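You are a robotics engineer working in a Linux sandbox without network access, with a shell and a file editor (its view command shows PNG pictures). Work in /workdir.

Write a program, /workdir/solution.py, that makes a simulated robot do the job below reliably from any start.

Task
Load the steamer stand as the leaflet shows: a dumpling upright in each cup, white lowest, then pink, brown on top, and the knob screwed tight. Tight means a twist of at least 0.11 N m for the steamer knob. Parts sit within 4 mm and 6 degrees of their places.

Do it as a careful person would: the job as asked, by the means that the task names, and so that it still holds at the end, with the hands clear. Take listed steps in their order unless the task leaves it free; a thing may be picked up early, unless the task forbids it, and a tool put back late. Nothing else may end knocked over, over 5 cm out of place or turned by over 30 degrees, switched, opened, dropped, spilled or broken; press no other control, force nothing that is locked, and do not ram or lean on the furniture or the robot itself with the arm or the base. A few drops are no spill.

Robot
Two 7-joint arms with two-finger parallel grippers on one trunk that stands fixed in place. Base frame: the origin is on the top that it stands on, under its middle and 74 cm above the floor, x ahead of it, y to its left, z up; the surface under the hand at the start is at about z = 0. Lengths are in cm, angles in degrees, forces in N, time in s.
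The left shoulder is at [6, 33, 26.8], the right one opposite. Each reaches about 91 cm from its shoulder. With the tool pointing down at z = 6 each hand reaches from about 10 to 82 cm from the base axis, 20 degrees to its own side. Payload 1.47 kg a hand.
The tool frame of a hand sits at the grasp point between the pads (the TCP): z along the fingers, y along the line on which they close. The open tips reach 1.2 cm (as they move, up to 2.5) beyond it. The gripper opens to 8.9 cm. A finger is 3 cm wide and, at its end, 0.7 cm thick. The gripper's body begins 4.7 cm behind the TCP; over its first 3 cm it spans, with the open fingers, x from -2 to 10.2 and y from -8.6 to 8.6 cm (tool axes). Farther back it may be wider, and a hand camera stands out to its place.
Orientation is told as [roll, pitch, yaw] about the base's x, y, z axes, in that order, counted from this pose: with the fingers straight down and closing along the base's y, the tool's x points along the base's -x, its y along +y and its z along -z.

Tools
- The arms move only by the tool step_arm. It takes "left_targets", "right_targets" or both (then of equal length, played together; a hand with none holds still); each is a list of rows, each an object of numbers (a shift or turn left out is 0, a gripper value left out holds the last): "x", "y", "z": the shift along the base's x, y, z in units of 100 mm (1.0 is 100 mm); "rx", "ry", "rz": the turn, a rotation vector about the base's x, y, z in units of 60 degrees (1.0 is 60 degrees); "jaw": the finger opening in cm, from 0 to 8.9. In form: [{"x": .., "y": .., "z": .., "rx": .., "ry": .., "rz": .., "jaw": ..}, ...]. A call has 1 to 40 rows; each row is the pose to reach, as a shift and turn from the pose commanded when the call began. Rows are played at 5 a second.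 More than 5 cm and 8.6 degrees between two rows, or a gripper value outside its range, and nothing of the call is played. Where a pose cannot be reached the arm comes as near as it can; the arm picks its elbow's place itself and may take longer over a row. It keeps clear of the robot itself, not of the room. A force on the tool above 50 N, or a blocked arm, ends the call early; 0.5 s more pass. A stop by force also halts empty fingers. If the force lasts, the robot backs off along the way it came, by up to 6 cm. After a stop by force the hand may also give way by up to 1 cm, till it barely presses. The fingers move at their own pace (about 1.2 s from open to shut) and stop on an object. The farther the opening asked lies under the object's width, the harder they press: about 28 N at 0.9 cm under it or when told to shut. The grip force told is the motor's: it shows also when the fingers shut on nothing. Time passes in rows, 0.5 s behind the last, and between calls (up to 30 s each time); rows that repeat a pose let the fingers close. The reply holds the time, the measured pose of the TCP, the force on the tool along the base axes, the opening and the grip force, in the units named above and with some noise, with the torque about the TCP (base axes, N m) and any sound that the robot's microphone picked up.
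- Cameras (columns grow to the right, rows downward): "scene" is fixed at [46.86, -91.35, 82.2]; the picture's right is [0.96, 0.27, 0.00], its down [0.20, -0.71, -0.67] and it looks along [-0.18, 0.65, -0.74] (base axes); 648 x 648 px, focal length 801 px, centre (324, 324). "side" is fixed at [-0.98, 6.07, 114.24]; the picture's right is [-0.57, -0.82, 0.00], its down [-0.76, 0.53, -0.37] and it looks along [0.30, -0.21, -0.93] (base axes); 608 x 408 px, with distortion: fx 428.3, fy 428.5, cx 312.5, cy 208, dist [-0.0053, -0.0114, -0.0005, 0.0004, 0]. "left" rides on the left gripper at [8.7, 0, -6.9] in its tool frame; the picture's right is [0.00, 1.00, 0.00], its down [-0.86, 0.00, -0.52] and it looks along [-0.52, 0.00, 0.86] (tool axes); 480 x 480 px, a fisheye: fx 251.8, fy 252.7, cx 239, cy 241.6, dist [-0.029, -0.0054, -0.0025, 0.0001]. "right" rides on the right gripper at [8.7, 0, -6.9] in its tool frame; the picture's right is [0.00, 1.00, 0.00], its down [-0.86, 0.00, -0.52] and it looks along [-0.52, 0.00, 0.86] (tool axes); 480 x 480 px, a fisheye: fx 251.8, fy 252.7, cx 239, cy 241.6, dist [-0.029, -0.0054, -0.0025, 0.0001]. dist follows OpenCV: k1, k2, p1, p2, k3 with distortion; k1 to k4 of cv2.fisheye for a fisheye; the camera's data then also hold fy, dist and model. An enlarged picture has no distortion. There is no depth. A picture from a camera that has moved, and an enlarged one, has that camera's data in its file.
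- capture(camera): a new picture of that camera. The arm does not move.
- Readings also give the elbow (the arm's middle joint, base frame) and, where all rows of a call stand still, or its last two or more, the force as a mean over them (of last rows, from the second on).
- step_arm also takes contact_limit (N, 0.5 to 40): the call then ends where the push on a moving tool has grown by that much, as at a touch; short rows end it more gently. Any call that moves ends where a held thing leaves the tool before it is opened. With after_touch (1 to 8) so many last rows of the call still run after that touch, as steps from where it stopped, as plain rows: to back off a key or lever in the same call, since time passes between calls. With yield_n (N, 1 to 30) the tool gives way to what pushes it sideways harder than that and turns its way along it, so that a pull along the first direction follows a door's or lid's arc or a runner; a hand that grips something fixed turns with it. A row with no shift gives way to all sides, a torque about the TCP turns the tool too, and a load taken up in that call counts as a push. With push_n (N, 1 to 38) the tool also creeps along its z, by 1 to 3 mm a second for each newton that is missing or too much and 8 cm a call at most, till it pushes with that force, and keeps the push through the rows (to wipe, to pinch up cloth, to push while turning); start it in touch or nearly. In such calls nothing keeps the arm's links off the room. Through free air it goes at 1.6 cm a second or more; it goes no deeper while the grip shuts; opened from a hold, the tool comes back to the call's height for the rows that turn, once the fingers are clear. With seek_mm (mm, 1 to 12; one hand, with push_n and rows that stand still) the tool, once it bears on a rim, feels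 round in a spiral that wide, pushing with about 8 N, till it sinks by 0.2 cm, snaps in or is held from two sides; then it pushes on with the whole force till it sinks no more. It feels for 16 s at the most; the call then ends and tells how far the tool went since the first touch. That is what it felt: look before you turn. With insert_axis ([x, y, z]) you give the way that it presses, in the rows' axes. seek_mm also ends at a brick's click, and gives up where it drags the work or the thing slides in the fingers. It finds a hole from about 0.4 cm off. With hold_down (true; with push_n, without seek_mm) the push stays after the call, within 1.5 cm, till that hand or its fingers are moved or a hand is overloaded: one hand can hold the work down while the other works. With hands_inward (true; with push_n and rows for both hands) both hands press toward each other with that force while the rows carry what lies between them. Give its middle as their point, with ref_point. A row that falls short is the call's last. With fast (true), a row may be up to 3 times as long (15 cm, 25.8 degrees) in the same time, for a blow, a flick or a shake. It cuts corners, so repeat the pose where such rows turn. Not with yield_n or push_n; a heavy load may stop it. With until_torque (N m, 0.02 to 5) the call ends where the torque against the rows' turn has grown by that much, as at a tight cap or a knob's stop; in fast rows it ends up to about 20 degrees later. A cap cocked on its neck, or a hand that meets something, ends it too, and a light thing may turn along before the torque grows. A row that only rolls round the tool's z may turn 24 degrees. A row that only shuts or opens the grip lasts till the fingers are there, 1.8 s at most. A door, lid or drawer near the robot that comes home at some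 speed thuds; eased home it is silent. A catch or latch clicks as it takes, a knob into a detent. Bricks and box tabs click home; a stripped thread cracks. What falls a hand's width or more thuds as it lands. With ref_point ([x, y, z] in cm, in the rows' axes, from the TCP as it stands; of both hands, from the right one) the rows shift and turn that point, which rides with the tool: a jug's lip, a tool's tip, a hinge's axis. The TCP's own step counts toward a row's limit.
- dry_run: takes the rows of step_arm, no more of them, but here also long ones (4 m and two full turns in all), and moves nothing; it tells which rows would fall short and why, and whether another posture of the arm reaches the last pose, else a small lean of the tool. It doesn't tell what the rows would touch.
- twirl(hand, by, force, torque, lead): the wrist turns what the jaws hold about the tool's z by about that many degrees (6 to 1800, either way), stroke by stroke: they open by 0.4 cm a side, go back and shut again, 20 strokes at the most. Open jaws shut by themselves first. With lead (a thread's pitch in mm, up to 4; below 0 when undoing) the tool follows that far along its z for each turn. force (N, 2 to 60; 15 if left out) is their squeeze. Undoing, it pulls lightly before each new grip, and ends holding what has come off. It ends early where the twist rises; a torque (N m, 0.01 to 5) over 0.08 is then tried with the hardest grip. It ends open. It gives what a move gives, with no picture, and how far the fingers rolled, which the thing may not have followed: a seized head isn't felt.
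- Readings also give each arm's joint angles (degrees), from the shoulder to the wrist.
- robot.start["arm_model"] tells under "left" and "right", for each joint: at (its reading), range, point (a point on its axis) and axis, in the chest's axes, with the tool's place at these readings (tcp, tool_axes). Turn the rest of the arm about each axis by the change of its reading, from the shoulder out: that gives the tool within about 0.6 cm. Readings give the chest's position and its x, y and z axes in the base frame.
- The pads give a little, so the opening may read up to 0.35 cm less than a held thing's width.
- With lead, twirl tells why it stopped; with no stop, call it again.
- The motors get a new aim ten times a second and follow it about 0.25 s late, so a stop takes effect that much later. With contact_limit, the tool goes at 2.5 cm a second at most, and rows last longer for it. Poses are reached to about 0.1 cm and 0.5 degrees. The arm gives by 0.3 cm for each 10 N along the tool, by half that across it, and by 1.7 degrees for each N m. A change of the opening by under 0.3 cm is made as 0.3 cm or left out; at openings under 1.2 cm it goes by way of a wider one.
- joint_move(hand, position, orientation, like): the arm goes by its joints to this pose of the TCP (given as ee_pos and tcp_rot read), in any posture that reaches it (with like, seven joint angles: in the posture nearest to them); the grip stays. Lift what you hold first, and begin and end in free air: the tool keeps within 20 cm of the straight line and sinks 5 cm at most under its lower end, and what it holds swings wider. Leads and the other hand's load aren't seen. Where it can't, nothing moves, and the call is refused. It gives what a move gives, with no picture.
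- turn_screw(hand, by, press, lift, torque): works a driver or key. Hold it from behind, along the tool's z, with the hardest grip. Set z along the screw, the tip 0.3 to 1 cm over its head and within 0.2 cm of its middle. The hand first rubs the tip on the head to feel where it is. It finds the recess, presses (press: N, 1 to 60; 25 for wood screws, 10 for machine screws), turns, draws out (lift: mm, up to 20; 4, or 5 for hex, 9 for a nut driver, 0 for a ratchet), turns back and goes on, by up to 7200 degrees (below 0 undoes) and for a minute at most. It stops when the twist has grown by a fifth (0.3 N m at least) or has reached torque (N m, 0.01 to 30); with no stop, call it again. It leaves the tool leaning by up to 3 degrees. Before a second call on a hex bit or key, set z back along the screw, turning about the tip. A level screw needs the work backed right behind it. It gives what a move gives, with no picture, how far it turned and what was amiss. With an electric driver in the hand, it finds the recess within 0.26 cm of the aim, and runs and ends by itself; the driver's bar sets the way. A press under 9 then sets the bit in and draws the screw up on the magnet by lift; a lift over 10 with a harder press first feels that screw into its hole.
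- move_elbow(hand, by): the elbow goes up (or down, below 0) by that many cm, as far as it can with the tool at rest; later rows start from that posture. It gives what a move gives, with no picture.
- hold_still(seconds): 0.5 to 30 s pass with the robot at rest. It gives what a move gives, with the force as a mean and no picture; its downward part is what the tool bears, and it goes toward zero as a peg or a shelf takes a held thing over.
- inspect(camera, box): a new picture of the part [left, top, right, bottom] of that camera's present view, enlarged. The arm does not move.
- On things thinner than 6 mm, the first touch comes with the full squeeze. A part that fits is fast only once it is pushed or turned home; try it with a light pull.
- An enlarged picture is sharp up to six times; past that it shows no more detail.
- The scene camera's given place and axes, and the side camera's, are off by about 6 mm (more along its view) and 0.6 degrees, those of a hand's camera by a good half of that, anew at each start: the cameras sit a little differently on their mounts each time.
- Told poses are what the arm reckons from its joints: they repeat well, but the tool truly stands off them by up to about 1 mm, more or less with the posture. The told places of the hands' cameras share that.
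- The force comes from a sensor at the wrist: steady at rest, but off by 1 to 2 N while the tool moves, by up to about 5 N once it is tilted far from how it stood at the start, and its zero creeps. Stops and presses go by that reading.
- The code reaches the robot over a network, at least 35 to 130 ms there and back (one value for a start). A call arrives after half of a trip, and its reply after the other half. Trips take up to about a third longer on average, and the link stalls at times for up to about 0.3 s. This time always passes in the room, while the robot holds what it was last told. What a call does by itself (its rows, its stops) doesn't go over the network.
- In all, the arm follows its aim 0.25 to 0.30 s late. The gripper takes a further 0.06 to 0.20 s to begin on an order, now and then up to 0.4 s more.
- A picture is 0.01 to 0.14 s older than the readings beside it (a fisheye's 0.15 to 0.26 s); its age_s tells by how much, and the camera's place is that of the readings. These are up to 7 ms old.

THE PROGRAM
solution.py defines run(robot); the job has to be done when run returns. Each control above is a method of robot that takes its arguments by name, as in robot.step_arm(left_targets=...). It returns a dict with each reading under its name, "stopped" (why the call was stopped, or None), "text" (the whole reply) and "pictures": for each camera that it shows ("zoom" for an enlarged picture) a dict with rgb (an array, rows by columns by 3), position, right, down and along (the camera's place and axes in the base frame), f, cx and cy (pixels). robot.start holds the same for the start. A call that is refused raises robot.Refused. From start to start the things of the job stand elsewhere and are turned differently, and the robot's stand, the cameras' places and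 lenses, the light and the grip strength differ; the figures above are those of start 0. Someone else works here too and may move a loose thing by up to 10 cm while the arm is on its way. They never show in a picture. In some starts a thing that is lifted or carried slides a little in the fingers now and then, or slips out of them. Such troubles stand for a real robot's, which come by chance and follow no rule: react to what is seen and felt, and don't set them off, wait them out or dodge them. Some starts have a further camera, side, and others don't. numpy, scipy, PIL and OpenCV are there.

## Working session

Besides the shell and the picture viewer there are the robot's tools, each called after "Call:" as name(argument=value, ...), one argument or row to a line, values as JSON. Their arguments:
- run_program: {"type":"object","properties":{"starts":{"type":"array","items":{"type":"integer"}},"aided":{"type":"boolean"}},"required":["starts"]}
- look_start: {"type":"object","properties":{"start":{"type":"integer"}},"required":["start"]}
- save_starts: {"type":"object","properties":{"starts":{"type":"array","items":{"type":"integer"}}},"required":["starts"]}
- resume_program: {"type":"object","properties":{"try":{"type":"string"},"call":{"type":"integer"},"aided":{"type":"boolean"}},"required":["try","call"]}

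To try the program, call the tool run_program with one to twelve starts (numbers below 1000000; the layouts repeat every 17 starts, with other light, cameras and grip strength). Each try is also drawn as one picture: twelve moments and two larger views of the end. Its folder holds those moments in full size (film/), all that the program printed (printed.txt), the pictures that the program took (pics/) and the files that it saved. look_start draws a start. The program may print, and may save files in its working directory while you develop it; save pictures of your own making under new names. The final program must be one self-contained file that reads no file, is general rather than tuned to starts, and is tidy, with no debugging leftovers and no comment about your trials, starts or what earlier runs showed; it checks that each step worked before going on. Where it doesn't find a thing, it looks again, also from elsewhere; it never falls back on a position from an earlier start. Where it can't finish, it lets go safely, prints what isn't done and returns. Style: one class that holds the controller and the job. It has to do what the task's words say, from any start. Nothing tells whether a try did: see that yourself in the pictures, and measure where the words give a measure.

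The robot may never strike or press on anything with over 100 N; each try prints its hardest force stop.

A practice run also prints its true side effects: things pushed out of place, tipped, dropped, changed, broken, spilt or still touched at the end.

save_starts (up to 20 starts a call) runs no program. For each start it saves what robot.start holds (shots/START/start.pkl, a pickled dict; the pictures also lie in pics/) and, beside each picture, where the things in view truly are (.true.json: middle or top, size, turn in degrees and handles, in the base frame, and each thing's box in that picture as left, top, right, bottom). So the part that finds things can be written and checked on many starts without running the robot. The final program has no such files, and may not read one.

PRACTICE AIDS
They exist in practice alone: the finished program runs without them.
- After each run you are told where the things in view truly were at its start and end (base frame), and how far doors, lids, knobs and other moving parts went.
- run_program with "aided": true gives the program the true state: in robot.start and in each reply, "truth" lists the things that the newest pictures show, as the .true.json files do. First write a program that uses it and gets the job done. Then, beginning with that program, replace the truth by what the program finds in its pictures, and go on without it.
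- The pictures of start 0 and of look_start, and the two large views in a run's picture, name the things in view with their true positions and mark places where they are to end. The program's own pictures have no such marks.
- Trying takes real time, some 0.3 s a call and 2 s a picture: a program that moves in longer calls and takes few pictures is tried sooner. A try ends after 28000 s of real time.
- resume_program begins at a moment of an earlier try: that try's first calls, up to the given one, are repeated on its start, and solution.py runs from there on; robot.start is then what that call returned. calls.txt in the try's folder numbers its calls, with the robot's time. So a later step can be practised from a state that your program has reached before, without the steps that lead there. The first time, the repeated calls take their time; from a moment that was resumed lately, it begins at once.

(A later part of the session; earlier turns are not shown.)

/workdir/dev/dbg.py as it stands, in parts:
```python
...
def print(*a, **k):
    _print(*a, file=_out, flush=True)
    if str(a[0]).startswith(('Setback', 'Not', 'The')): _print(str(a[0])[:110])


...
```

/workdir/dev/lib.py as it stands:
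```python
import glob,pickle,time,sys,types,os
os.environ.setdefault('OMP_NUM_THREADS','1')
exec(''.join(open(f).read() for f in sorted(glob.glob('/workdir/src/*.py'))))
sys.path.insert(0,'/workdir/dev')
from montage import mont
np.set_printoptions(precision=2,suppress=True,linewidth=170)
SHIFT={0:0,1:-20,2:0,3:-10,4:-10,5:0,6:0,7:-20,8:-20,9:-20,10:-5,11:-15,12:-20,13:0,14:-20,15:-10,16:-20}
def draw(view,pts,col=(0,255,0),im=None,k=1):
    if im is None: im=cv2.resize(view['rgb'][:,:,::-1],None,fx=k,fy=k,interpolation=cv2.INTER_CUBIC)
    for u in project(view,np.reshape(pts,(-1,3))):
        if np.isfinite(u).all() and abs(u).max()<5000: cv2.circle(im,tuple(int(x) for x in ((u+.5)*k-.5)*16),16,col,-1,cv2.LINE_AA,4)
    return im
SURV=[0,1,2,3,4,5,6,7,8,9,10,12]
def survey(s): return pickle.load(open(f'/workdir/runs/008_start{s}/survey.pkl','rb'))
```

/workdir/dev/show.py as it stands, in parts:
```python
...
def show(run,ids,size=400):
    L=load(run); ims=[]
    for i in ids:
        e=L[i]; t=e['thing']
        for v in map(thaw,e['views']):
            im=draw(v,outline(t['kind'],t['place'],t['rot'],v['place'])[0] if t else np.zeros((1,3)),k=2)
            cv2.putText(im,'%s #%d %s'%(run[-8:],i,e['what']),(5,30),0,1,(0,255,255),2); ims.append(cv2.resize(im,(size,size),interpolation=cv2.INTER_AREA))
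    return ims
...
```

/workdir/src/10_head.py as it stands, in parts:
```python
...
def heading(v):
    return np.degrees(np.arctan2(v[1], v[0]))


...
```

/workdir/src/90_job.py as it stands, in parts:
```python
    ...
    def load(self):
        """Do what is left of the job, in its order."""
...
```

```bash
cd /workdir; ls runs/039_start39; for s in 36 37 38 39 40 41 42 43 44 45; do echo "== $s"; grep -E "Setback|LYING|tight|EMPTY found [1-9]|tint|REFUSED|POSTURE|ROUTE|SOUND|Not done" runs/039_start$s/log.txt | cut -c1-190; done
```

```text
calls.txt
film
film.png
log.pkl
log.txt
pics
printed.txt
solution.py
state26.pkl
state271.pkl
state84.pkl
== 36
 126.0 c89 lying    LYING tilt 138 head 145 sup 0.24 upmarks -0.32 merit 0.24 est-true [ 0.76  7.68 -0.22] tilt 138/0
Setback: the white is not where it was.
 597.3 c483 tint     steel [-0.24  0.    0.02]
 597.3 c483 tint     steel [-0.26  0.02  0.03]
 903.2 c722 tight     [0.09 0.1  0.16 0.15 0.18 0.2  0.16 0.16 0.06 0.21 0.22 0.22 0.3  0.31] w 2.92 g 27.4 F [-2.3, -0.4, 7.7] T [-0.16, -0.01, 0.32]
The steamer stand is loaded and its knob is tight.
== 37
       POSTURE [-34.8   2.7  -7.2 139.6 -33.1  31.2 -94.2] [-47.3    2.67   5.44 139.62 -34.33  31.49 -93.32]
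 945.2 c703 tight     [0.06 0.08 0.   0.13 0.11 0.16 0.16 0.18 0.18 0.24 0.23] w 2.88 g 21.2 F [-1.7, -1.3, 6.7] T [-0.14, 0.0, 0.22]
The steamer stand is loaded and its knob is tight.
== 38
       POSTURE [ 23.3  -2.4   4.6 131.2   0.3  51.   39.2] [ 38.22  -2.23 -10.2  131.05  -0.51  51.14  40.  ]
       POSTURE [ 16.2 -85.5 -14.1 170.5  47.8  92.  118.6] [  63.01 -110.    -37.76  175.      2.64   67.12  160.72]
 882.1 c707 tight     [0.12 0.12 0.11 0.06 0.09 0.14 0.06 0.22 0.24 0.23] w 2.93 g 25.0 F [-2.2, -2.0, 9.9] T [-0.11, 0.01, 0.22]
The steamer stand is loaded and its knob is tight.
== 39
       POSTURE [ 25.7  -9.9   5.5 139.7   6.2  68.5  11.7] [ 58.42 -26.69   1.22 144.11  -0.01  82.29  -0.55]
Setback: the right arm was stopped: stopped (right hand): the held thing left the tool; the commanded pose is now the measured one.
 137.2 c92 lying    LYING tilt 140 head -162 sup 0.83 upmarks 0.29 merit 1.07 est-true [-0.15  0.04  0.14] tilt 140/136
 144.3 c97 lying    LYING tilt 134 head -168 sup 0.84 upmarks 0.04 merit 0.84 est-true [ 0.04 -0.08  0.17] tilt 134/136
 147.0 c99 lying    LYING tilt 146 head -1 sup 0.73 upmarks 0.04 merit 0.73 est-true [ 0.57 -0.03  0.17] tilt 146/136
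       REFUSED joint_move it found no way there; nothing moved [ 37.8  21.7 -16.9 115.7   1.1  97.8  -2. ] [115.6   18.45 -96.88 120.4    6.95  87.07 152.38]
       REFUSED joint_move it found no way there; nothing moved [ 37.8  21.7 -16.9 115.7   1.1  97.8  -2. ] [106.19  20.52 -86.32 125.     9.78  79.43 151.51]
       REFUSED joint_move it found no way there; nothing moved [ 37.8  16.5 -16.9 113.4  -0.2 104.9  -1.3] [106.19  20.52 -86.32 125.     9.78  79.43 151.51]
       REFUSED joint_move it found no way there; nothing moved [ 37.7  12.7 -16.7 109.6  -1.1 112.4  -1. ] [ 97.13  25.67 -76.26 128.11  15.18  72.5  148.53]
 185.9 c118 lying    LYING tilt 128 head 164 sup 0.89 upmarks 0.03 merit 1.10 est-true [-0.03 -0.03 -0.02] tilt 128/118
 197.1 c125 lying    LYING tilt 130 head 162 sup 0.86 upmarks 0.20 merit 1.75 est-true [ 0.11 -0.02 -0.09] tilt 130/118
 200.2 c127 lying    LYING tilt 135 head 164 sup 0.67 upmarks 0.24 merit 1.56 est-true [ 0.38 -0.17 -0.11] tilt 135/118
 369.2 c252 lying    LYING tilt 143 head -58 sup 0.82 upmarks -0.10 merit 0.82 est-true [ 0.38 -0.16 -0.25] tilt 143/0
Setback: a white dumpling does not stand in its cup.
       POSTURE [  0.7 -74.6  -7.7 137.    9.7  53.8  31.8] [ 21.82 -78.13 -11.35 136.86 -15.46  54.58  51.88]
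       REFUSED joint_move it found no way there; nothing moved [ 69.9 -18.5  -9.5 137.9   2.9  96.7   8.7] [ 79.89 -70.03  12.65 161.12 -14.08 109.55  71.03]
1155.2 c845 tight     [0.1  0.13 0.13 0.16 0.2  0.2  0.24 0.23] w 2.95 g 27.8 F [-3.0, -2.8, 11.4] T [-0.04, 0.01, 0.24]
1162.2 c851 tint     steel [-0.17  0.01  0.02]
The steamer stand is loaded and its knob is tight.
== 40
 874.2 c679 tight     [0.09 0.12 0.12 0.12 0.14 0.14 0.18 0.23 0.26] w 2.89 g 28.3 F [-3.2, -0.2, 10.7] T [0.1, 0.12, 0.28]
Setback: the hand fell short of its aim.
The steamer stand is loaded and its knob is tight.
== 41
Setback: the stand is not where it was.
 260.9 c197 lying    LYING tilt 106 head 165 sup 0.71 upmarks -0.20 merit 0.93 est-true [ 0.62  0.79 -0.08] tilt 106/0
Setback: a white dumpling does not stand in its cup.
 318.6 c244 tint     steel [-0.14  0.01  0.02]
 523.1 c411 tint     steel [-0.11  0.01  0.02]
       REFUSED joint_move it found no way there; nothing moved [ 21.  -38.   -2.2 151.7   2.7  86.2   8.8] [ -35.54 -102.87    1.64  174.74   64.64   20.98  154.4 ]
       POSTURE [-75.9  -4.1 -13.1 145.8  31.2  38.5  76.2] [-88.54  -3.81  -0.52 145.54  32.26  38.91  75.46]
 652.3 c523 tint     steel [-0.11  0.    0.02]
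 960.7 c765 tight     [0.09 0.09 0.11 0.16 0.15 0.17 0.14 0.13 0.1  0.06 0.11 0.2  0.22 0.21 0.27 0.29] w 2.88 g 28.1 F [-2.2, 0.2, 8.0] T [-0.04, -0.04, 0.32]
 967.1 c771 tint     steel [-0.15  0.01  0.03]
The steamer stand is loaded and its knob is tight.
== 42
 287.6 c219 tint     steel [-0.42  0.02  0.02]
 860.1 c691 tight     [0.1  0.11 0.18 0.17 0.16 0.22 0.21 0.26 0.26] w 2.92 g 28.2 F [-3.2, -0.2, 12.0] T [0.08, 0.18, 0.25]
 866.5 c697 tint     steel [-0.13  0.01  0.02]
The steamer stand is loaded and its knob is tight.
== 43
  89.9 c58 tint     steel [-0.32  0.01  0.02]
 226.7 c166 tint     steel [-0.45  0.02  0.03]
 271.0 c195 tint     steel [-0.24  0.01  0.02]
 271.0 c195 tint     steel [-0.53  0.02  0.02]
 405.7 c305 tint     steel [-0.3   0.02  0.03]
Setback: the plate is not where it was.
 483.2 c360 tint     steel [-0.27  0.02  0.02]
 483.2 c360 tint     knob [-0.6   0.03  0.03]
 610.8 c469 tint     steel [-0.28  0.02  0.02]
 610.8 c469 tint     knob [-0.6   0.03  0.03]
 914.0 c699 tight     [0.16 0.13 0.19 0.25 0.27] w 2.91 g 24.2 F [-2.7, -2.1, 9.8] T [-0.04, 0.03, 0.24]
Setback: the hand fell short of its aim.
 936.1 c719 tint     steel [-0.31  0.02  0.03]
The steamer stand is loaded and its knob is tight.
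== 44
  84.8 c55 tint     steel [-0.36  0.02  0.02]
 435.6 c346 tint     steel [-0.39  0.02  0.02]
 870.7 c697 tight     [0.07 0.14 0.15 0.17 0.18 0.19 0.23 0.22 0.28 0.26] w 2.92 g 28.1 F [-0.8, -4.0, 9.6] T [-0.1, 0.18, 0.25]
The steamer stand is loaded and its knob is tight.
== 45
 266.4 c195 tint     steel [-0.14  0.02  0.02]
 439.9 c332 tint     steel [-0.35  0.02  0.02]
 867.1 c669 tight     [0.1  0.06 0.13 0.15 0.14 0.2  0.21 0.28 0.24] w 2.91 g 28.1 F [-2.2, -1.1, 9.8] T [0.03, -0.05, 0.25]
The steamer stand is loaded and its knob is tight.
```

```bash
cd /workdir; cut -c1-170 runs/039_start39/log.txt | awk 'NR<=60' ; tail -5 runs/039_start39/printed.txt | cut -c1-300
```

```text
  14.6 c11 room      leaflet 1.365417557940723 [ 55.  -35.8   0. ] w 8.88 g 0.1 F [-0.1, -0.4, 0.4] T [0.1, -0.04, -0.01]
  14.6 c11 room      leaflet 1.3746841313967832 [ 55.2 -35.6   0. ] w 8.88 g 0.1 F [-0.1, -0.4, 0.4] T [0.1, -0.04, -0.01]
  14.6 c11 room      counter 1.983013033826174 [ 11.6 -60.1   0. ] w 8.88 g 0.1 F [-0.1, -0.4, 0.4] T [0.1, -0.04, -0.01]
  14.6 c11 map      #0 17 counter -59.699999999999555 leaflet [ 55.2 -35.6] st(14,-14) pl(44,-4) pl(21,10) pl(46,15) pi(40,-37) br(31,-37) wh(38,-43) pi(38,-57) pi(30,-20
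  37.2 c26 calibrate [-0.06  0.06 -0.38 -0.1  -0.05 -0.17] 5 sup 0.93 est-true [ 0.01 -0.07  0.  ] tilt 0/0 dyaw 0
  37.2 c26 room      leaflet 1.4422545185475448 [ 55.  -35.8   0. ] w 8.88 g 0.1 F [-0.3, 0.8, -0.7] T [-0.04, 0.04, 0.01]
  37.2 c26 room      leaflet 1.5019488633195686 [ 54.8 -35.4   0. ] w 8.88 g 0.1 F [-0.3, 0.8, -0.7] T [-0.04, 0.04, 0.01]
  37.2 c26 room      counter 2.0648359571089636 [ 11.6 -60.1   0. ] w 8.88 g 0.1 F [-0.3, 0.8, -0.7] T [-0.04, 0.04, 0.01]
  37.2 c26 map      #1 17 counter -59.699999999999555 leaflet [ 54.8 -35.4] st(14,-14) pl(44,-4) pl(21,10) pl(46,16) pi(40,-37) br(31,-37) pi(30,-20) pi(20,-27) pi(38,-57
SAVED state26.pkl t 37.2 call 26
  49.6 c31 measure  #2 plate [21.04 10.15 -0.01] sup 0.87 est-true [ 0.04  0.05 -0.01] tilt 0/0 dyaw -0
  51.5 c33 measure  #3 plate [21.04 10.13 -0.01] sup 0.80 est-true [ 0.04  0.03 -0.01] tilt 0/0 dyaw -0
  56.3 c36 gripped  plate w 1.73 g 27.8 F [-1.1, 0.1, -0.1] T [0.02, -0.04, 0.01]
  60.1 c39 held     #4 plate [20.96 10.17  6.98] sup 0.77 est-true [ 0.06  0.09 -0.02] tilt 0/0 dyaw -0
  64.3 c43 held     #5 plate [ 14.37 -14.38  17.2 ] sup 0.75 est-true [ 0.08  0.02 -0.  ] tilt 0/0 dyaw -0
  64.3 c43 measure  #6 stand [ 14.35 -14.36   0.  ] sup 0.91 est-true [ 0.05 -0.06  0.  ] tilt 0/0
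  69.5 c46 held     #7 plate [ 14.38 -14.32  15.33] sup 0.77 est-true [0.09 0.08 0.03] tilt 0/0 dyaw -0
  69.5 c46 peck     plate 0.0 0.0 [ 14.38 -14.32  15.33] w 1.68 g 27.9 F [-0.3, 0.4, -1.3] T [0.02, -0.02, -0.01]
  76.4 c47   STOP step_arm stopped in row 29 (right hand): the force on the tool changed by as much as was asked; the comm [15.26, -14.32, 5.88] w 1.68 g 27.9
  76.4 c47 down     plate [ 14.37 -14.34   1.19] w 1.68 g 27.9 F [-0.5, -0.1, 0.7] T [-0.01, -0.06, -0.01]
  81.2 c51 measure  #8 plate [ 14.35 -14.45   1.18] sup 0.88 est-true [ 0.05 -0.05 -0.02] tilt 0/0 dyaw -0
EMPTY review
  88.4 c55 measure  #9 plate [ 14.28 -14.43   1.18] sup 0.95 est-true [-0.02 -0.03 -0.02] tilt 0/0 dyaw -0
EMPTY found 0
  98.2 c61 measure  #10 white [ 37.94 -22.08   0.  ] sup 0.75 est-true [0.04 0.02 0.  ] tilt 0/0
 100.0 c63 measure  #11 white [ 37.95 -22.09   0.  ] sup 0.73 est-true [0.05 0.01 0.  ] tilt 0/0
 105.5 c66 gripped  white w 2.83 g 9.0 F [-0.4, -0.1, 0.2] T [0.01, -0.03, -0.02]
 109.2 c69 held     #12 white [ 37.96 -22.1    6.97] sup 0.73 est-true [ 0.07 -0.01  0.07] tilt 0/0
       POSTURE [ 25.7  -9.9   5.5 139.7   6.2  68.5  11.7] [ 58.42 -26.69   1.22 144.11  -0.01  82.29  -0.55]
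 110.9 c70   STOP joint_move stopped (right hand): the held thing left the tool; the commanded pose is now the measured one [31.42, -15.28, 14.84] w 2.56 g 0.2
Setback: the right arm was stopped: stopped (right hand): the held thing left the tool; the commanded pose is now the measured one.
 125.0 c84 map      #13 17 counter -59.699999999999555 leaflet [ 54.8 -35.4] st(14,-14) pl(44,-4) pl(46,16) pi(40,-37) br(31,-37) pi(30,-20) br(28,-25) pi(38,-57) pi(20,-
SAVED state84.pkl t 125.0 call 84
EMPTY review
 131.0 c87 measure  #14 plate [ 14.42 -14.4    1.19] sup 0.92 est-true [ 0.12 -0.   -0.01] tilt 0/0 dyaw -0
EMPTY found 0
 137.2 c92 measure  #15 white [ 33.64 -22.07   0.  ] sup 0.49 est-true [ 0.54 -0.07  0.2 ] tilt 0/136
 137.2 c92 lying    LYING tilt 140 head -162 sup 0.83 upmarks 0.29 merit 1.07 est-true [-0.15  0.04  0.14] tilt 140/136
 144.3 c97 measure  #16 white [ 33.39 -21.97   0.03] sup 0.75 est-true [0.29 0.03 0.23] tilt 0/136
 144.3 c97 lying    LYING tilt 134 head -168 sup 0.84 upmarks 0.04 merit 0.84 est-true [ 0.04 -0.08  0.17] tilt 134/136
 147.0 c99 measure  #17 white [ 33.36 -21.99   0.14] sup 0.64 est-true [0.26 0.01 0.34] tilt 0/136
 147.0 c99 lying    LYING tilt 146 head -1 sup 0.73 upmarks 0.04 merit 0.73 est-true [ 0.57 -0.03  0.17] tilt 146/136
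 153.8 c102 gripped  white w 2.83 g 8.8 F [-0.8, 0.1, 0.2] T [0.0, -0.03, 0.01]
 157.5 c105 held     #18 white [ 32.85 -22.01   9.2 ] sup 0.58 est-true [ 0.37  0.   -0.61] tilt 161/136
       REFUSED joint_move it found no way there; nothing moved [ 37.8  21.7 -16.9 115.7   1.1  97.8  -2. ] [115.6   18.45 -96.88 120.4    6.95  87.07 152.38]
       REFUSED joint_move it found no way there; nothing moved [ 37.8  21.7 -16.9 115.7   1.1  97.8  -2. ] [106.19  20.52 -86.32 125.     9.78  79.43 151.51]
       REFUSED joint_move it found no way there; nothing moved [ 37.8  16.5 -16.9 113.4  -0.2 104.9  -1.3] [106.19  20.52 -86.32 125.     9.78  79.43 151.51]
       REFUSED joint_move it found no way there; nothing moved [ 37.7  12.7 -16.7 109.6  -1.1 112.4  -1. ] [ 97.13  25.67 -76.26 128.11  15.18  72.5  148.53]
 174.4 c112 held     #19 white [ 38.44 -19.68   9.81] sup 0.75 est-true [ 0.35 -0.45 -0.31] tilt 134/163
 185.9 c118 measure  #20 white [ 40.51 -20.67   0.  ] sup 0.60 est-true [ 0.41 -0.27  0.1 ] tilt 0/118
 185.9 c118 lying    LYING tilt 128 head 164 sup 0.89 upmarks 0.03 merit 1.10 est-true [-0.03 -0.03 -0.02] tilt 128/118
 197.1 c125 measure  #21 white [ 41.16 -21.     0.01] sup 0.46 est-true [ 1.06 -0.6   0.11] tilt 0/118
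 197.1 c125 lying    LYING tilt 130 head 162 sup 0.86 upmarks 0.20 merit 1.75 est-true [ 0.11 -0.02 -0.09] tilt 130/118
 200.2 c127 measure  #22 white [ 40.55 -20.18  -0.05] sup 0.24 est-true [0.45 0.22 0.05] tilt 0/118
 200.2 c127 lying    LYING tilt 135 head 164 sup 0.67 upmarks 0.24 merit 1.56 est-true [ 0.38 -0.17 -0.11] tilt 135/118
 206.5 c130 gripped  white w 2.83 g 9.7 F [-0.4, 0.3, 4.4] T [0.02, 0.22, -0.04]
 210.2 c133 held     #23 white [ 41.59 -20.95   9.43] sup 0.65 est-true [ 0.39 -0.23 -0.09] tilt 134/118
 220.7 c138 held     #24 white [ 39.93 -18.55   7.37] sup 0.58 est-true [ 0.19 -0.16 -0.66] tilt 31/15
 231.7 c144 measure  #25 white [ 40.16 -18.48   0.  ] sup 0.74 est-true [0.06 0.02 0.  ] tilt 0/0
 239.8 c150 measure  #26 white [ 40.12 -18.58   0.  ] sup 0.65 est-true [ 0.02 -0.08  0.  ] tilt 0/0
Setback: the right arm was stopped: stopped (right hand): the held thing left the tool; the commanded pose is 
Setback: a white dumpling does not stand in its cup.
The steamer stand is loaded and its knob is tight.
```

```bash
cd /workdir; cat dev/show.py; cat dev/e17.py; grep -nE "plate .*dyaw" runs/039_start39/log.txt | awk 'NR%3==0' | cut -c1-140 | tail -50
```

```text
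exec(open('/workdir/dev/lib.py').read())
def load(run): return pickle.load(open(glob.glob(f'/workdir/runs/{run}/log.pkl')[0],'rb'))
def thaw(v):
    rgb=cv2.imdecode(v['rgb'],1); return dict(v,rgb=rgb,**edge_field(tones(rgb)))
def show(run,ids,size=400):
    L=load(run); ims=[]
    for i in ids:
        e=L[i]; t=e['thing']
        for v in map(thaw,e['views']):
            im=draw(v,outline(t['kind'],t['place'],t['rot'],v['place'])[0] if t else np.zeros((1,3)),k=2)
            cv2.putText(im,'%s #%d %s'%(run[-8:],i,e['what']),(5,30),0,1,(0,255,255),2); ims.append(cv2.resize(im,(size,size),interpolation=cv2.INTER_AREA))
    return ims
def sheet(ims,cols=3,out='/tmp/v.png'):
    while len(ims)%cols: ims.append(0*ims[0])
    cv2.imwrite(out,np.vstack([np.hstack(ims[i:i+cols]) for i in range(0,len(ims),cols)]))
if __name__=='__main__':
    ims=[]
    for a in sys.argv[1:]:
        r,i=a.split(':'); ims+=show(r,[int(x) for x in i.split(',')])
    sheet(ims)
exec(open('/workdir/dev/show.py').read().split("if __name__")[0])
ims=[]
for a in sys.argv[1:]:
    r,i=a.split(':'); L=load(r)
    for k in map(int,i.split(',')):
        e=L[k]; t=e['thing']; v=thaw(e['views'][0])
        im=draw(v,outline(t['kind'],t['place'],t['rot'],v['place'])[0],k=2)
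        for l,sup in e.get('lying',[]): draw(v,outline(l['kind'],l['place'],l['rot'],v['place'])[0],(0,0,255),im,k=2)
        cv2.putText(im,'%s #%d %.2f %s'%(r[-7:],k,e['support'],' '.join('%.2f'%x[1] for x in e.get('lying',[]))),(5,30),0,1,(0,255,255),2); ims.append(cv2.resize(im,(400,400),interpolation=cv2.INTER_AREA))
sheet(ims,4)
14:  60.1 c39 held     #4 plate [20.96 10.17  6.98] sup 0.77 est-true [ 0.06  0.09 -0.02] tilt 0/0 dyaw -0
21:  81.2 c51 measure  #8 plate [ 14.35 -14.45   1.18] sup 0.88 est-true [ 0.05 -0.05 -0.02] tilt 0/0 dyaw -0
64: 253.9 c161 measure  #29 plate [ 14.35 -14.44   1.18] sup 0.90 est-true [ 0.05 -0.04 -0.02] tilt 0/0 dyaw -0
75: 288.4 c188 measure  #37 plate [ 14.36 -14.43   1.2 ] sup 0.85 est-true [ 0.06 -0.03  0.  ] tilt 0/0 dyaw -0
86: 323.2 c215 measure  #45 plate [ 14.37 -14.36   1.2 ] sup 0.87 est-true [0.07 0.04 0.  ] tilt 0/1 dyaw -0
97: 357.9 c242 measure  #53 plate [ 14.37 -14.44   1.2 ] sup 0.88 est-true [ 0.07 -0.04 -0.  ] tilt 0/0 dyaw -0
106: 393.3 c271 measure  #59 plate [ 14.28 -14.43   1.16] sup 0.96 est-true [-0.02 -0.03 -0.04] tilt 0/0 dyaw -0
126: 408.7 c282 measure  #70 plate [44.1  -3.74  0.02] sup 0.80 est-true [ 0.   -0.04  0.02] tilt 0/0 dyaw 0
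130: 421.8 c292 measure  #73 plate [ 14.36 -14.41   1.17] sup 0.88 est-true [ 0.06 -0.01 -0.03] tilt 0/0 dyaw -0
137: 440.8 c303 measure  #76 plate [ 14.36 -14.47   5.83] sup 0.90 est-true [0.06 0.03 0.03] tilt 0/0 dyaw -0
142: 467.0 c321 measure  #79 plate [ 14.36 -14.48   5.77] sup 0.88 est-true [ 0.06  0.02 -0.03] tilt 0/0 dyaw -0
147: 499.2 c342 measure  #82 plate [ 14.37 -14.54   5.77] sup 0.86 est-true [ 0.07 -0.04 -0.03] tilt 0/0 dyaw -0
156: 533.6 c371 measure  #89 plate [ 14.36 -14.53   5.77] sup 0.88 est-true [ 0.06 -0.03 -0.03] tilt 0/0 dyaw -0
167: 564.4 c398 measure  #97 plate [ 14.37 -14.51   5.83] sup 0.77 est-true [ 0.07 -0.01  0.03] tilt 0/0 dyaw -0
178: 599.4 c426 measure  #105 plate [ 14.38 -14.5    5.82] sup 0.86 est-true [0.08 0.   0.02] tilt 0/0 dyaw -0
189: 635.5 c454 measure  #113 plate [ 14.39 -14.52   5.79] sup 0.89 est-true [ 0.09 -0.02 -0.01] tilt 0/0 dyaw -0
203: 655.1 c466 measure  #121 plate [45.89 15.71 -0.  ] sup 0.81 est-true [ 0.09  0.01 -0.  ] tilt 0/0 dyaw -1
207: 668.4 c476 measure  #124 plate [ 14.38 -14.53   5.76] sup 0.92 est-true [ 0.08 -0.03 -0.04] tilt 0/0 dyaw -0
215: 686.6 c488 measure  #127 plate [ 14.41 -14.52  10.37] sup 0.94 est-true [ 0.01 -0.02 -0.03] tilt 0/0 dyaw -0
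225: 720.5 c517 measure  #134 plate [ 14.36 -14.54  10.43] sup 0.80 est-true [-0.04 -0.04  0.03] tilt 0/0 dyaw 0
236: 752.9 c545 measure  #142 plate [ 14.36 -14.54  10.41] sup 0.82 est-true [ 0.06 -0.04  0.01] tilt 0/1 dyaw 0
247: 785.5 c573 measure  #150 plate [ 14.38 -14.53  10.38] sup 0.86 est-true [-0.02  0.07 -0.02] tilt 0/0 dyaw 0
258: 818.6 c601 measure  #158 plate [ 14.38 -14.53  10.39] sup 0.91 est-true [-0.02  0.07 -0.01] tilt 0/0 dyaw 0
284: 872.6 c643 measure  #174 plate [ 14.35 -14.58  10.38] sup 0.93 est-true [ 0.05  0.02 -0.02] tilt 0/0 dyaw 0
314:1002.5 c733 measure  #180 plate [ 14.34 -14.42  10.41] sup 0.91 est-true [0.04 0.08 0.01] tilt 0/0 dyaw -0
344:1130.8 c823 measure  #186 plate [ 14.24 -13.9   10.39] sup 0.90 est-true [ 0.04  0.1  -0.01] tilt 0/0 dyaw -0
```

```bash
cd /workdir; cat > dev/yaws.py <<'E'
import pickle,sys,glob,numpy as np
for r in sys.argv[1:]:
    L=pickle.load(open(glob.glob(f'/workdir/runs/{r}/log.pkl')[0],'rb')); last=None
    print(r)
    for i,e in enumerate(L):
        T=e['truth'] or []
        st=[t for t in T if 'steamer stand' in t['name']]
        pl=sorted([t for t in T if 'steamer plate' in t['name']],key=lambda t:t['centre'][2])
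        top=[t for t in e['things'] if t['kind']=='stand']
        c=top[0]['place'] if top else None
        if c is None: continue
        pl=[t for t in pl if np.hypot(*(np.array(t['centre'][:2])-c[:2]))<1.5 and t['centre'][2]<14]
        row=([t['yaw'] for t in st],[(round(t['centre'][2]),round(t['yaw']%90,1)) for t in pl])
        if row!=last and pl: print('  ',i,round(e['t']),e['what'],e['thing'] and e['thing']['kind'],row, st and st[0]['centre'][:2])
        last=row
E
python dev/yaws.py 039_start39 | cut -c1-150 | awk 'NR<3 || $2>600' | head -50; sed -n 284,360p runs/039_start39/log.txt | cut -c1-150 | grep -v gripped | tail -32
```

```text
039_start39
   8 81 measure plate ([-95.0], [(4, 30.0)]) [14.3, -14.4]
   126 681 measure plate ([-95.0], [(4, 30.0), (8, 36.0), (13, 30.0)]) [14.4, -14.5]
   134 720 measure plate ([-95.0], [(4, 30.0), (8, 36.0), (13, 25.0)]) [14.4, -14.5]
   176 916 measure plate ([-96.0], [(4, 29.0), (8, 35.0), (13, 25.0)]) [14.4, -14.5]
   178 959 measure plate ([-100.0], [(4, 25.0), (8, 31.0), (13, 20.0)]) [14.4, -14.5]
   180 1002 measure plate ([-102.0], [(4, 23.0), (8, 29.0), (13, 19.0)]) [14.3, -14.4]
   182 1044 measure plate ([-102.0], [(4, 23.0), (8, 29.0), (13, 18.0)]) [14.3, -14.3]
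   184 1087 measure plate ([-104.0], [(4, 21.0), (8, 27.0), (13, 17.0)]) [14.3, -14.2]
   186 1131 measure plate ([-107.0], [(4, 18.0), (8, 24.0), (13, 14.0)]) [14.2, -13.9]
   190 1162 measure plate ([-108.0], [(4, 17.0), (8, 23.0), (13, 12.0)]) [14.2, -13.7]
1002.5 c734 measure  #181 knob [ 14.36 -14.38  15.34] sup 0.89 tilt 0
1009.0 c738 stroke   knob 12 w 2.95 g 28.1 F [-0.9, -1.1, 0.1] T [0.08, -0.06, -0.02]
1019.9 c745 stroke   knob 13 w 2.95 g 27.9 F [-0.1, -0.5, 0.5] T [0.08, 0.03, -0.02]
1029.9 c752 stroke   knob 14 w 2.95 g 28.1 F [-0.8, -1.0, 3.4] T [-0.01, 0.02, 0.01]
1039.8 c759 stroke   knob 15 w 2.95 g 28.0 F [-0.3, -0.3, 0.0] T [0.0, 0.03, -0.02]
1043.8 c763 measure  #182 plate [ 14.35 -14.31  10.42] sup 0.90 est-true [0.05 0.09 0.02] tilt 0/0 dyaw 0
1043.8 c764 measure  #183 knob [ 14.36 -14.27  15.25] sup 0.90 tilt 0
1050.9 c768 stroke   knob 16 w 2.95 g 27.6 F [-3.1, 0.3, -0.3] T [-0.01, -0.06, -0.02]
1061.1 c775 stroke   knob 17 w 2.95 g 27.8 F [-3.5, 0.5, 2.2] T [0.04, 0.02, 0.02]
1071.8 c782 stroke   knob 18 w 2.95 g 28.4 F [-2.9, -3.7, 4.4] T [-0.03, 0.05, -0.01]
1082.3 c789 stroke   knob 19 w 2.92 g 28.2 F [-4.5, -1.0, 1.2] T [0.03, 0.13, 0.02]
1086.8 c793 measure  #184 plate [ 14.31 -14.15  10.4 ] sup 0.91 est-true [0.01 0.05 0.  ] tilt 0/0 dyaw -1
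1086.8 c794 measure  #185 knob [ 14.31 -14.12  15.13] sup 0.92 tilt 0
1093.4 c798 stroke   knob 20 w 2.92 g 27.5 F [-0.1, -0.1, 0.0] T [-0.01, -0.04, -0.02]
1103.5 c805 stroke   knob 21 w 2.92 g 28.1 F [-2.6, -0.6, 0.0] T [0.03, 0.01, 0.01]
1114.6 c812 stroke   knob 22 w 2.92 g 28.1 F [-4.3, -0.8, 1.5] T [0.02, -0.08, 0.01]
1126.3 c819 stroke   knob 23 w 2.92 g 28.1 F [-4.6, 1.6, 2.6] T [0.01, 0.01, 0.01]
1130.8 c823 measure  #186 plate [ 14.24 -13.9   10.39] sup 0.90 est-true [ 0.04  0.1  -0.01] tilt 0/0 dyaw -0
1130.8 c824 measure  #187 knob [ 14.24 -13.86  15.02] sup 0.90 tilt 0
1136.0 c828   STOP step_arm stopped in row 4 (right hand): the torque grew by the amount asked; the commanded pose is now t [14.25, -13.91, 18.52] w 2
1136.0 c828 stroke   knob 24 w 2.92 g 28.1 F [-1.2, -1.8, 0.8] T [0.22, -0.13, -0.09]
1139.2 c832 measure  #188 plate [ 14.24 -13.91  10.4 ] sup 0.89 est-true [0.04 0.09 0.  ] tilt 0/0 dyaw -0
1139.2 c833 measure  #189 knob [ 14.24 -13.89  15.04] sup 0.94 tilt 0
1155.2 c845 tight     [0.1  0.13 0.13 0.16 0.2  0.2  0.24 0.23] w 2.95 g 27.8 F [-3.0, -2.8, 11.4] T [-0.04, 0.01, 0.24]
1162.2 c851 measure  #190 plate [ 14.22 -13.78  10.36] sup 0.98 est-true [ 0.02  0.02 -0.04] tilt 0/0 dyaw -0
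1162.2 c851 measure  #191 brown [13.16 -9.36 10.66] sup 0.85 est-true [ 0.06 -0.06 -0.04] tilt 0/0
1162.2 c851 reviewed seen 0.20 off 0.16 out 0.12 side 0.10 tilt 0 z 12.3
1162.2 c851 measure  #192 brown [  9.68 -14.57  10.66] sup 0.86 est-true [ 0.08  0.03 -0.04] tilt 0/0
1162.2 c851 reviewed seen 0.19 off 0.18 out 0.00 side -0.18 tilt 0 z 12.3
1162.2 c851 measure  #193 brown [ 15.06 -18.37  10.66] sup 0.82 est-true [-0.04  0.03 -0.04] tilt 0/0
1162.2 c851 reviewed seen 0.13 off 0.08 out 0.08 side 0.00 tilt 0 z 12.3
1162.2 c851 measure  #194 brown [ 18.83 -12.8   10.66] sup 0.81 est-true [ 0.13 -0.   -0.04] tilt 0/0
```

```bash
cd /workdir; python dev/yaws.py 039_start39 | cut -c1-150 | head -8; sed -n 189,226p runs/039_start39/log.txt | cut -c1-170 | grep -vE "reviewed|EMPTY"; for s in 36 37 38 40 41 42 43 44 45; do python dev/yaws.py 039_start$s | cut -c1-150 | (head -1; tail -1); done
```

```text
039_start39
   8 81 measure plate ([-95.0], [(4, 30.0)]) [14.3, -14.4]
   75 436 measure plate ([-95.0], [(4, 30.0), (8, 36.0)]) [14.3, -14.4]
   126 681 measure plate ([-95.0], [(4, 30.0), (8, 36.0), (13, 30.0)]) [14.4, -14.5]
   134 720 measure plate ([-95.0], [(4, 30.0), (8, 36.0), (13, 25.0)]) [14.4, -14.5]
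   176 916 measure plate ([-96.0], [(4, 29.0), (8, 35.0), (13, 25.0)]) [14.4, -14.5]
   178 959 measure plate ([-100.0], [(4, 25.0), (8, 31.0), (13, 20.0)]) [14.4, -14.5]
   180 1002 measure plate ([-102.0], [(4, 23.0), (8, 29.0), (13, 19.0)]) [14.3, -14.4]
 635.5 c454 measure  #113 plate [ 14.39 -14.52   5.79] sup 0.89 est-true [ 0.09 -0.02 -0.01] tilt 0/0 dyaw -0
 635.5 c454 measure  #114 pink [ 17.27 -18.32   6.06] sup 0.84 est-true [ 0.07 -0.02 -0.04] tilt 0/0
 635.5 c454 placed   seen 0.15 off 0.14 out -0.12 side 0.07 tilt 0 z 7.7
 640.5 c458 measure  #115 plate [ 14.32 -14.55   5.76] sup 0.95 est-true [ 0.02 -0.05 -0.04] tilt 0/0 dyaw -0
 640.5 c458 measure  #116 pink [ 18.06 -11.9    6.06] sup 0.87 est-true [-0.04 -0.1  -0.04] tilt 0/0
 640.5 c458 measure  #117 pink [ 11.69 -10.7    6.06] sup 0.87 est-true [-0.01  0.   -0.04] tilt 0/0
 640.5 c458 measure  #118 pink [ 10.55 -17.14   6.06] sup 0.87 est-true [-0.05 -0.04 -0.04] tilt 0/0
 640.5 c458 measure  #119 pink [ 17.18 -18.34   6.06] sup 0.86 est-true [-0.02 -0.04 -0.04] tilt 0/0
       POSTURE [  0.7 -74.6  -7.7 137.    9.7  53.8  31.8] [ 21.82 -78.13 -11.35 136.86 -15.46  54.58  51.88]
 652.4 c464 measure  #120 plate [45.88 15.69 -0.03] sup 0.87 est-true [ 0.08 -0.01 -0.03] tilt 0/0 dyaw -1
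 655.1 c466 measure  #121 plate [45.89 15.71 -0.  ] sup 0.81 est-true [ 0.09  0.01 -0.  ] tilt 0/0 dyaw -1
 659.9 c469 gripped  plate w 1.63 g 28.0 F [-0.5, 0.6, -0.9] T [-0.01, 0.0, 0.0]
 663.6 c472 held     #122 plate [45.94 15.69  6.95] sup 0.78 est-true [ 0.05 -0.   -0.05] tilt 0/0 dyaw -0
 668.4 c476 held     #123 plate [ 14.34 -14.5   17.3 ] sup 0.76 est-true [ 0.04  0.11 -0.  ] tilt 0/0 dyaw -1
 668.4 c476 measure  #124 plate [ 14.38 -14.53   5.76] sup 0.92 est-true [ 0.08 -0.03 -0.04] tilt 0/0 dyaw -0
 673.6 c479 held     #125 plate [ 14.35 -14.51  15.23] sup 0.78 est-true [-0.05  0.08  0.03] tilt 0/0 dyaw -0
 673.6 c479 peck     plate 0.0 0.0 [ 14.35 -14.51  15.23] w 1.63 g 27.9 F [0.1, -0.2, -0.8] T [0.13, -0.03, -0.06]
 676.9 c480   STOP step_arm stopped in row 11 (right hand): the force on the tool changed by as much as was asked; the comm [14.92, -13.89, 15.06] w 1.63 g 28.5
 676.9 c480 down     plate [ 14.39 -14.51  10.41] w 1.63 g 28.5 F [0.4, -0.7, 1.1] T [0.1, -0.03, -0.07]
 680.9 c484 measure  #126 plate [ 14.43 -14.52  10.39] sup 0.83 est-true [ 0.03 -0.02 -0.01] tilt 0/0 dyaw -0
       REFUSED joint_move it found no way there; nothing moved [ 69.9 -18.5  -9.5 137.9   2.9  96.7   8.7] [ 79.89 -70.03  12.65 161.12 -14.08 109.55  71.03]
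 686.6 c488 measure  #127 plate [ 14.41 -14.52  10.37] sup 0.94 est-true [ 0.01 -0.02 -0.03] tilt 0/0 dyaw -0
 694.3 c494 measure  #128 brown [ 27.69 -25.51   0.  ] sup 0.83 est-true [-0.01 -0.01  0.  ] tilt 0/0
 696.2 c496 measure  #129 brown [ 27.69 -25.48   0.  ] sup 0.80 est-true [-0.01  0.02  0.  ] tilt 0/0
 701.7 c499 gripped  brown w 2.81 g 8.5 F [-0.3, -0.8, 0.6] T [0.06, -0.02, -0.05]
 705.5 c502 held     #130 brown [ 27.7  -25.5    7.06] sup 0.95 est-true [0.   0.   0.06] tilt 0/1
 710.9 c507 measure  #131 plate [ 14.43 -14.52  10.44] sup 0.74 est-true [ 0.03 -0.02  0.04] tilt 0/0 dyaw -0
 712.5 c509 held     #132 brown [ 12.03 -10.45  14.68] sup 0.90 est-true [0.04 0.05 0.08] tilt 0/1
 712.5 c510 measure  #133 plate [ 14.44 -14.48  10.44] sup 0.71 est-true [0.04 0.02 0.04] tilt 0/0 dyaw -0
 715.7 c512 lowered  brown [ 12.1  -10.4   10.66] [ 12.08 -10.5   11.12] w 2.81 g 8.1 F [0.2, -0.6, 0.1] T [0.1, 0.02, -0.03]
 720.5 c517 measure  #134 plate [ 14.36 -14.54  10.43] sup 0.80 est-true [-0.04 -0.04  0.03] tilt 0/0 dyaw 0
 720.5 c517 measure  #135 brown [ 12.33 -10.46  10.66] sup 0.78 est-true [ 0.03  0.04 -0.04] tilt 0/0
039_start36
039_start37
039_start38
039_start40
039_start41
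039_start42
039_start43
039_start44
039_start45
```

```bash
cd /workdir; sed -n 97,150p runs/039_start39/log.txt | cut -c1-170 | grep -vE "reviewed|EMPTY"; for s in 36 37 38 40 41 42 43 44 45; do python dev/yaws.py 039_start$s | cut -c1-150 | tail -1; done
```

```text
 357.9 c242 measure  #53 plate [ 14.37 -14.44   1.2 ] sup 0.88 est-true [ 0.07 -0.04 -0.  ] tilt 0/0 dyaw -0
 360.3 c244 held     #54 white [ 16.68 -18.56   5.46] sup 0.87 est-true [-0.01  0.04 -0.04] tilt 0/0
 360.3 c245 measure  #55 plate [ 14.43 -14.33   1.2 ] sup 0.77 est-true [0.13 0.07 0.  ] tilt 0/0 dyaw -0
 363.4 c247 lowered  white [ 16.75 -18.42   1.46] [ 16.59 -18.44   2.04] w 2.83 g 9.5 F [0.0, -0.1, -0.7] T [0.01, 0.04, -0.02]
 369.2 c252 measure  #56 plate [ 14.36 -14.42   1.2 ] sup 0.89 est-true [ 0.06 -0.02 -0.  ] tilt 0/0 dyaw -0
 369.2 c252 measure  #57 white [ 17.35 -17.9    1.46] sup 0.73 est-true [ 0.65  0.6  -0.04] tilt 0/0
 369.2 c252 lying    LYING tilt 143 head -58 sup 0.82 upmarks -0.10 merit 0.82 est-true [ 0.38 -0.16 -0.25] tilt 143/0
Setback: a white dumpling does not stand in its cup.
 386.5 c267 map      #58 16 counter -59.699999999999555 leaflet [ 54.8 -35.4] st(14,-14) pl(44,-4) pl(46,16) pi(40,-37) br(31,-37) pi(38,-57) pi(30,-19) pi(20,-27) br(55,
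 393.3 c271 measure  #59 plate [ 14.28 -14.43   1.16] sup 0.96 est-true [-0.02 -0.03 -0.04] tilt 0/0 dyaw -0
 393.3 c271 measure  #60 white [ 18.48 -12.11   1.46] sup 0.86 est-true [-0.02 -0.01 -0.04] tilt 0/0
 393.3 c271 measure  #61 white [ 12.   -10.39   1.46] sup 0.88 est-true [ 0.   -0.09 -0.04] tilt 0/0
 393.3 c271 measure  #62 white [ 10.13 -16.72   1.46] sup 0.88 est-true [-0.07 -0.02 -0.04] tilt 0/0
 393.3 c271 measure  #63 white [ 16.62 -18.53   1.46] sup 0.86 est-true [-0.08 -0.03 -0.04] tilt 0/0
SAVED state271.pkl t 393.3 call 271
 396.3 c274 measure  #64 plate [ 14.28 -14.42   1.18] sup 0.97 est-true [-0.02 -0.02 -0.02] tilt 0/0 dyaw -0
 396.3 c274 measure  #65 white [ 18.48 -12.09   1.46] sup 0.87 est-true [-0.02  0.01 -0.04] tilt 0/0
 396.3 c274 measure  #66 white [ 12.   -10.38   1.46] sup 0.89 est-true [-0.   -0.08 -0.04] tilt 0/0
 396.3 c274 measure  #67 white [ 10.12 -16.71   1.46] sup 0.89 est-true [-0.08 -0.01 -0.04] tilt 0/0
 396.3 c274 measure  #68 white [ 16.61 -18.53   1.46] sup 0.87 est-true [-0.09 -0.03 -0.04] tilt 0/0
 406.7 c280 measure  #69 plate [44.12 -3.75  0.01] sup 0.86 est-true [ 0.02 -0.05  0.01] tilt 0/0 dyaw 0
 408.7 c282 measure  #70 plate [44.1  -3.74  0.02] sup 0.80 est-true [ 0.   -0.04  0.02] tilt 0/0 dyaw 0
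 413.6 c285 gripped  plate w 1.73 g 27.7 F [0.7, -0.8, 0.9] T [0.19, 0.01, -0.1]
 417.3 c288 held     #71 plate [44.12 -3.73  6.99] sup 0.75 est-true [ 0.01 -0.03 -0.01] tilt 0/0 dyaw -0
 421.8 c292 held     #72 plate [ 14.31 -14.39  17.22] sup 0.73 est-true [0.01 0.02 0.02] tilt 0/0 dyaw 0
 421.8 c292 measure  #73 plate [ 14.36 -14.41   1.17] sup 0.88 est-true [ 0.06 -0.01 -0.03] tilt 0/0 dyaw -0
 427.0 c295 held     #74 plate [ 14.34 -14.45  15.25] sup 0.76 est-true [-0.05  0.06 -0.05] tilt 0/0 dyaw -0
 427.0 c295 peck     plate 0.0 0.0 [ 14.34 -14.45  15.25] w 1.73 g 28.0 F [0.2, -0.2, -0.5] T [0.12, -0.02, -0.04]
 432.1 c296   STOP step_arm stopped in row 20 (right hand): the force on the tool changed by as much as was asked; the comm [14.83, -13.65, 10.48] w 1.68 g 28.0
 432.1 c296 down     plate [ 14.32 -14.4    5.79] w 1.68 g 28.0 F [0.0, -0.6, 1.8] T [0.17, -0.03, -0.06]
 436.5 c300 measure  #75 plate [ 14.38 -14.49   5.77] sup 0.86 est-true [ 0.08  0.01 -0.03] tilt 0/0 dyaw 0
 440.8 c303 measure  #76 plate [ 14.36 -14.47   5.83] sup 0.90 est-true [0.06 0.03 0.03] tilt 0/0 dyaw -0
 448.4 c308 measure  #77 plate [ 14.38 -14.5    5.77] sup 0.87 est-true [ 0.08 -0.   -0.03] tilt 0/0 dyaw 0
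 456.1 c311 gripped  plate w 1.73 g 28.0 F [0.0, -0.5, 0.6] T [0.13, -0.01, -0.05]
 462.0 c316 measure  #78 plate [ 14.34 -14.5    5.77] sup 0.86 est-true [ 0.04  0.   -0.03] tilt 0/0 dyaw -0
 467.0 c321 measure  #79 plate [ 14.36 -14.48   5.77] sup 0.88 est-true [ 0.06  0.02 -0.03] tilt 0/0 dyaw -0
 474.8 c324 gripped  plate w 1.73 g 27.7 F [-0.3, -0.7, 0.6] T [0.13, -0.06, -0.02]
 480.5 c329 measure  #80 plate [ 14.36 -14.51   5.78] sup 0.85 est-true [ 0.06 -0.01 -0.02] tilt 0/0 dyaw -0
 485.5 c334 measure  #81 plate [ 14.35 -14.52   5.79] sup 0.88 est-true [ 0.05 -0.02 -0.01] tilt 0/0 dyaw -0
 493.3 c337 gripped  plate w 1.73 g 28.1 F [0.3, -0.4, 0.9] T [0.16, 0.01, -0.07]
 499.2 c342 measure  #82 plate [ 14.37 -14.54   5.77] sup 0.86 est-true [ 0.07 -0.04 -0.03] tilt 0/0 dyaw -0
 507.3 c349 measure  #83 pink [ 19.75 -26.71   0.  ] sup 0.89 est-true [ 0.05 -0.01  0.  ] tilt 0/0
 509.2 c351 measure  #84 pink [ 19.76 -26.69   0.  ] sup 0.87 est-true [0.06 0.01 0.  ] tilt 0/0
 514.8 c354 gripped  pink w 2.81 g 9.2 F [0.1, -0.1, -0.2] T [0.02, 0.03, -0.02]
   168 910 measure plate ([-61.0], [(4, 85.0), (8, 87.0), (13, 86.0)]) [19.5, -10.6]
   167 952 measure plate ([-45.0], [(4, 7.0), (8, 6.0), (13, 7.0)]) [17.4, -17.2]
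   163 888 measure plate ([58.0], [(4, 22.0), (8, 21.0), (13, 22.0)]) [14.7, -14.5]
   161 893 map None ([-144.0], [(4, 86.0), (8, 86.0), (13, 85.0)]) [21.4, -14.8]
   178 967 measure plate ([121.0], [(4, 52.0), (8, 52.0), (13, 52.0)]) [28.2, -27.1]
   164 866 measure plate ([-93.0], [(4, 41.0), (8, 42.0), (13, 41.0)]) [29.3, -31.2]
   166 901 measure plate ([-67.0], [(4, 70.0), (8, 71.0), (13, 71.0)]) [23.6, -27.0]
   164 878 measure plate ([-108.0], [(4, 58.0), (8, 58.0), (13, 59.0)]) [26.0, -16.5]
   161 874 measure plate ([179.0], [(4, 57.0), (8, 57.0), (13, 57.0)]) [23.4, -29.4]
```

```bash
cd /workdir; cat > /tmp/a.py <<'E'
exec(open('/workdir/dev/show.py').read().split("if __name__")[0])
L=load('039_start39')
for i in list(range(69,83))+list(range(120,128))+[131,133,134]:
    e=L[i]; t=e['thing']
    T=[x for x in e['truth'] if 'plate' in x['name']]
    v=e['views'][0]
    print(i,e['what'],'est %.1f'%(heading(t['rot'][:,0])%90),[(round(x['centre'][2],1),x['yaw']%90,x['tilt']) for x in T],'tool y head %.1f'%heading(v['tool'][1][:,1]), 'p0 %.1f'%[heading(x['rot'][:,0])%90 for x in e['things']+[t] if x.get('tier')==0 and x['kind']=='plate'][0])
E
python /tmp/a.py; sed -n '296,316p' runs/039_start39/calls.txt | cut -c1-260
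```

```text
69 measure est 47.3 [(3.5, 30.0, 0), (2.3, 11.0, 0), (2.3, 47.0, 0)] tool y head -11.9 p0 29.6
70 measure est 47.2 [(3.5, 30.0, 0), (2.3, 11.0, 0), (2.3, 47.0, 0)] tool y head -11.9 p0 29.6
71 held est 47.5 [(3.5, 30.0, 0), (2.3, 11.0, 0), (9.3, 48.0, 0)] tool y head -11.9 p0 29.6
72 held est 30.2 [(3.5, 30.0, 0), (2.3, 11.0, 0), (19.5, 30.0, 0)] tool y head -29.8 p0 29.6
73 measure est 29.7 [(3.5, 30.0, 0), (2.3, 11.0, 0), (19.5, 30.0, 0)] tool y head -29.8 p0 29.6
74 held est 30.0 [(3.5, 30.0, 0), (2.3, 11.0, 0), (17.6, 30.0, 0)] tool y head -30.3 p0 29.7
75 measure est 36.1 [(3.5, 30.0, 0), (2.3, 11.0, 0), (8.1, 36.0, 0)] tool y head -30.3 p0 29.7
76 measure est 35.9 [(3.5, 30.0, 0), (2.3, 11.0, 0), (8.1, 36.0, 0)] tool y head 45.1 p0 29.7
77 measure est 36.1 [(3.5, 30.0, 0), (2.3, 11.0, 0), (8.1, 36.0, 0)] tool y head -24.1 p0 29.7
78 measure est 35.6 [(3.5, 30.0, 0), (2.3, 11.0, 0), (8.1, 36.0, 0)] tool y head -30.3 p0 29.7
79 measure est 35.6 [(3.5, 30.0, 0), (2.3, 11.0, 0), (8.1, 36.0, 0)] tool y head -24.5 p0 29.7
80 measure est 35.8 [(3.5, 30.0, 0), (2.3, 11.0, 0), (8.1, 36.0, 0)] tool y head -30.1 p0 29.7
81 measure est 35.8 [(3.5, 30.0, 0), (2.3, 11.0, 0), (8.1, 36.0, 0)] tool y head -24.4 p0 29.7
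82 measure est 35.7 [(3.5, 30.0, 0), (2.3, 11.0, 0), (8.1, 36.0, 0)] tool y head -30.4 p0 29.7
120 measure est 10.5 [(3.5, 30.0, 0), (2.3, 11.0, 0), (8.1, 36.0, 0)] tool y head -151.1 p0 29.7
121 measure est 10.5 [(3.5, 30.0, 0), (2.3, 11.0, 0), (8.1, 36.0, 0)] tool y head -151.1 p0 29.7
122 held est 6.9 [(3.5, 30.0, 0), (9.3, 7.0, 0), (8.1, 36.0, 0)] tool y head -150.7 p0 29.7
123 held est 29.4 [(3.5, 30.0, 0), (19.6, 30.0, 0), (8.1, 36.0, 0)] tool y head -38.1 p0 29.7
124 measure est 35.6 [(3.5, 30.0, 0), (19.6, 30.0, 0), (8.1, 36.0, 0)] tool y head -38.1 p0 29.7
125 held est 29.9 [(3.5, 30.0, 0), (17.5, 30.0, 0), (8.1, 36.0, 0)] tool y head -37.6 p0 29.7
126 measure est 29.8 [(3.5, 30.0, 0), (12.7, 30.0, 0), (8.1, 36.0, 0)] tool y head -37.5 p0 29.7
127 measure est 29.8 [(3.5, 30.0, 0), (12.7, 30.0, 0), (8.1, 36.0, 0)] tool y head -90.1 p0 29.7
131 measure est 29.8 [(3.5, 30.0, 0), (12.7, 30.0, 0), (8.1, 36.0, 0)] tool y head -29.9 p0 29.7
133 measure est 29.8 [(3.5, 30.0, 0), (12.7, 30.0, 0), (8.1, 36.0, 0)] tool y head -30.0 p0 29.7
134 measure est 25.2 [(3.5, 30.0, 0), (12.7, 25.0, 0), (8.1, 36.0, 0)] tool y head -29.9 p0 29.7
296 432.1 s step_arm
297 433.4 s step_arm
298 434.2 s step_arm
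299 436.5 s step_arm
300 436.6 s inspect
301 439.7 s joint_move
302 440.8 s hold_still
303 440.9 s inspect
304 442.7 s step_arm
305 443.5 s step_arm
306 447.2 s joint_move
307 448.4 s hold_still
308 448.5 s inspect
309 453.8 s step_arm
310 455.3 s step_arm
311 456.1 s step_arm
312 457.6 s step_arm
313 458.9 s step_arm
314 459.8 s step_arm
315 462.0 s step_arm
316 462.2 s inspect
```

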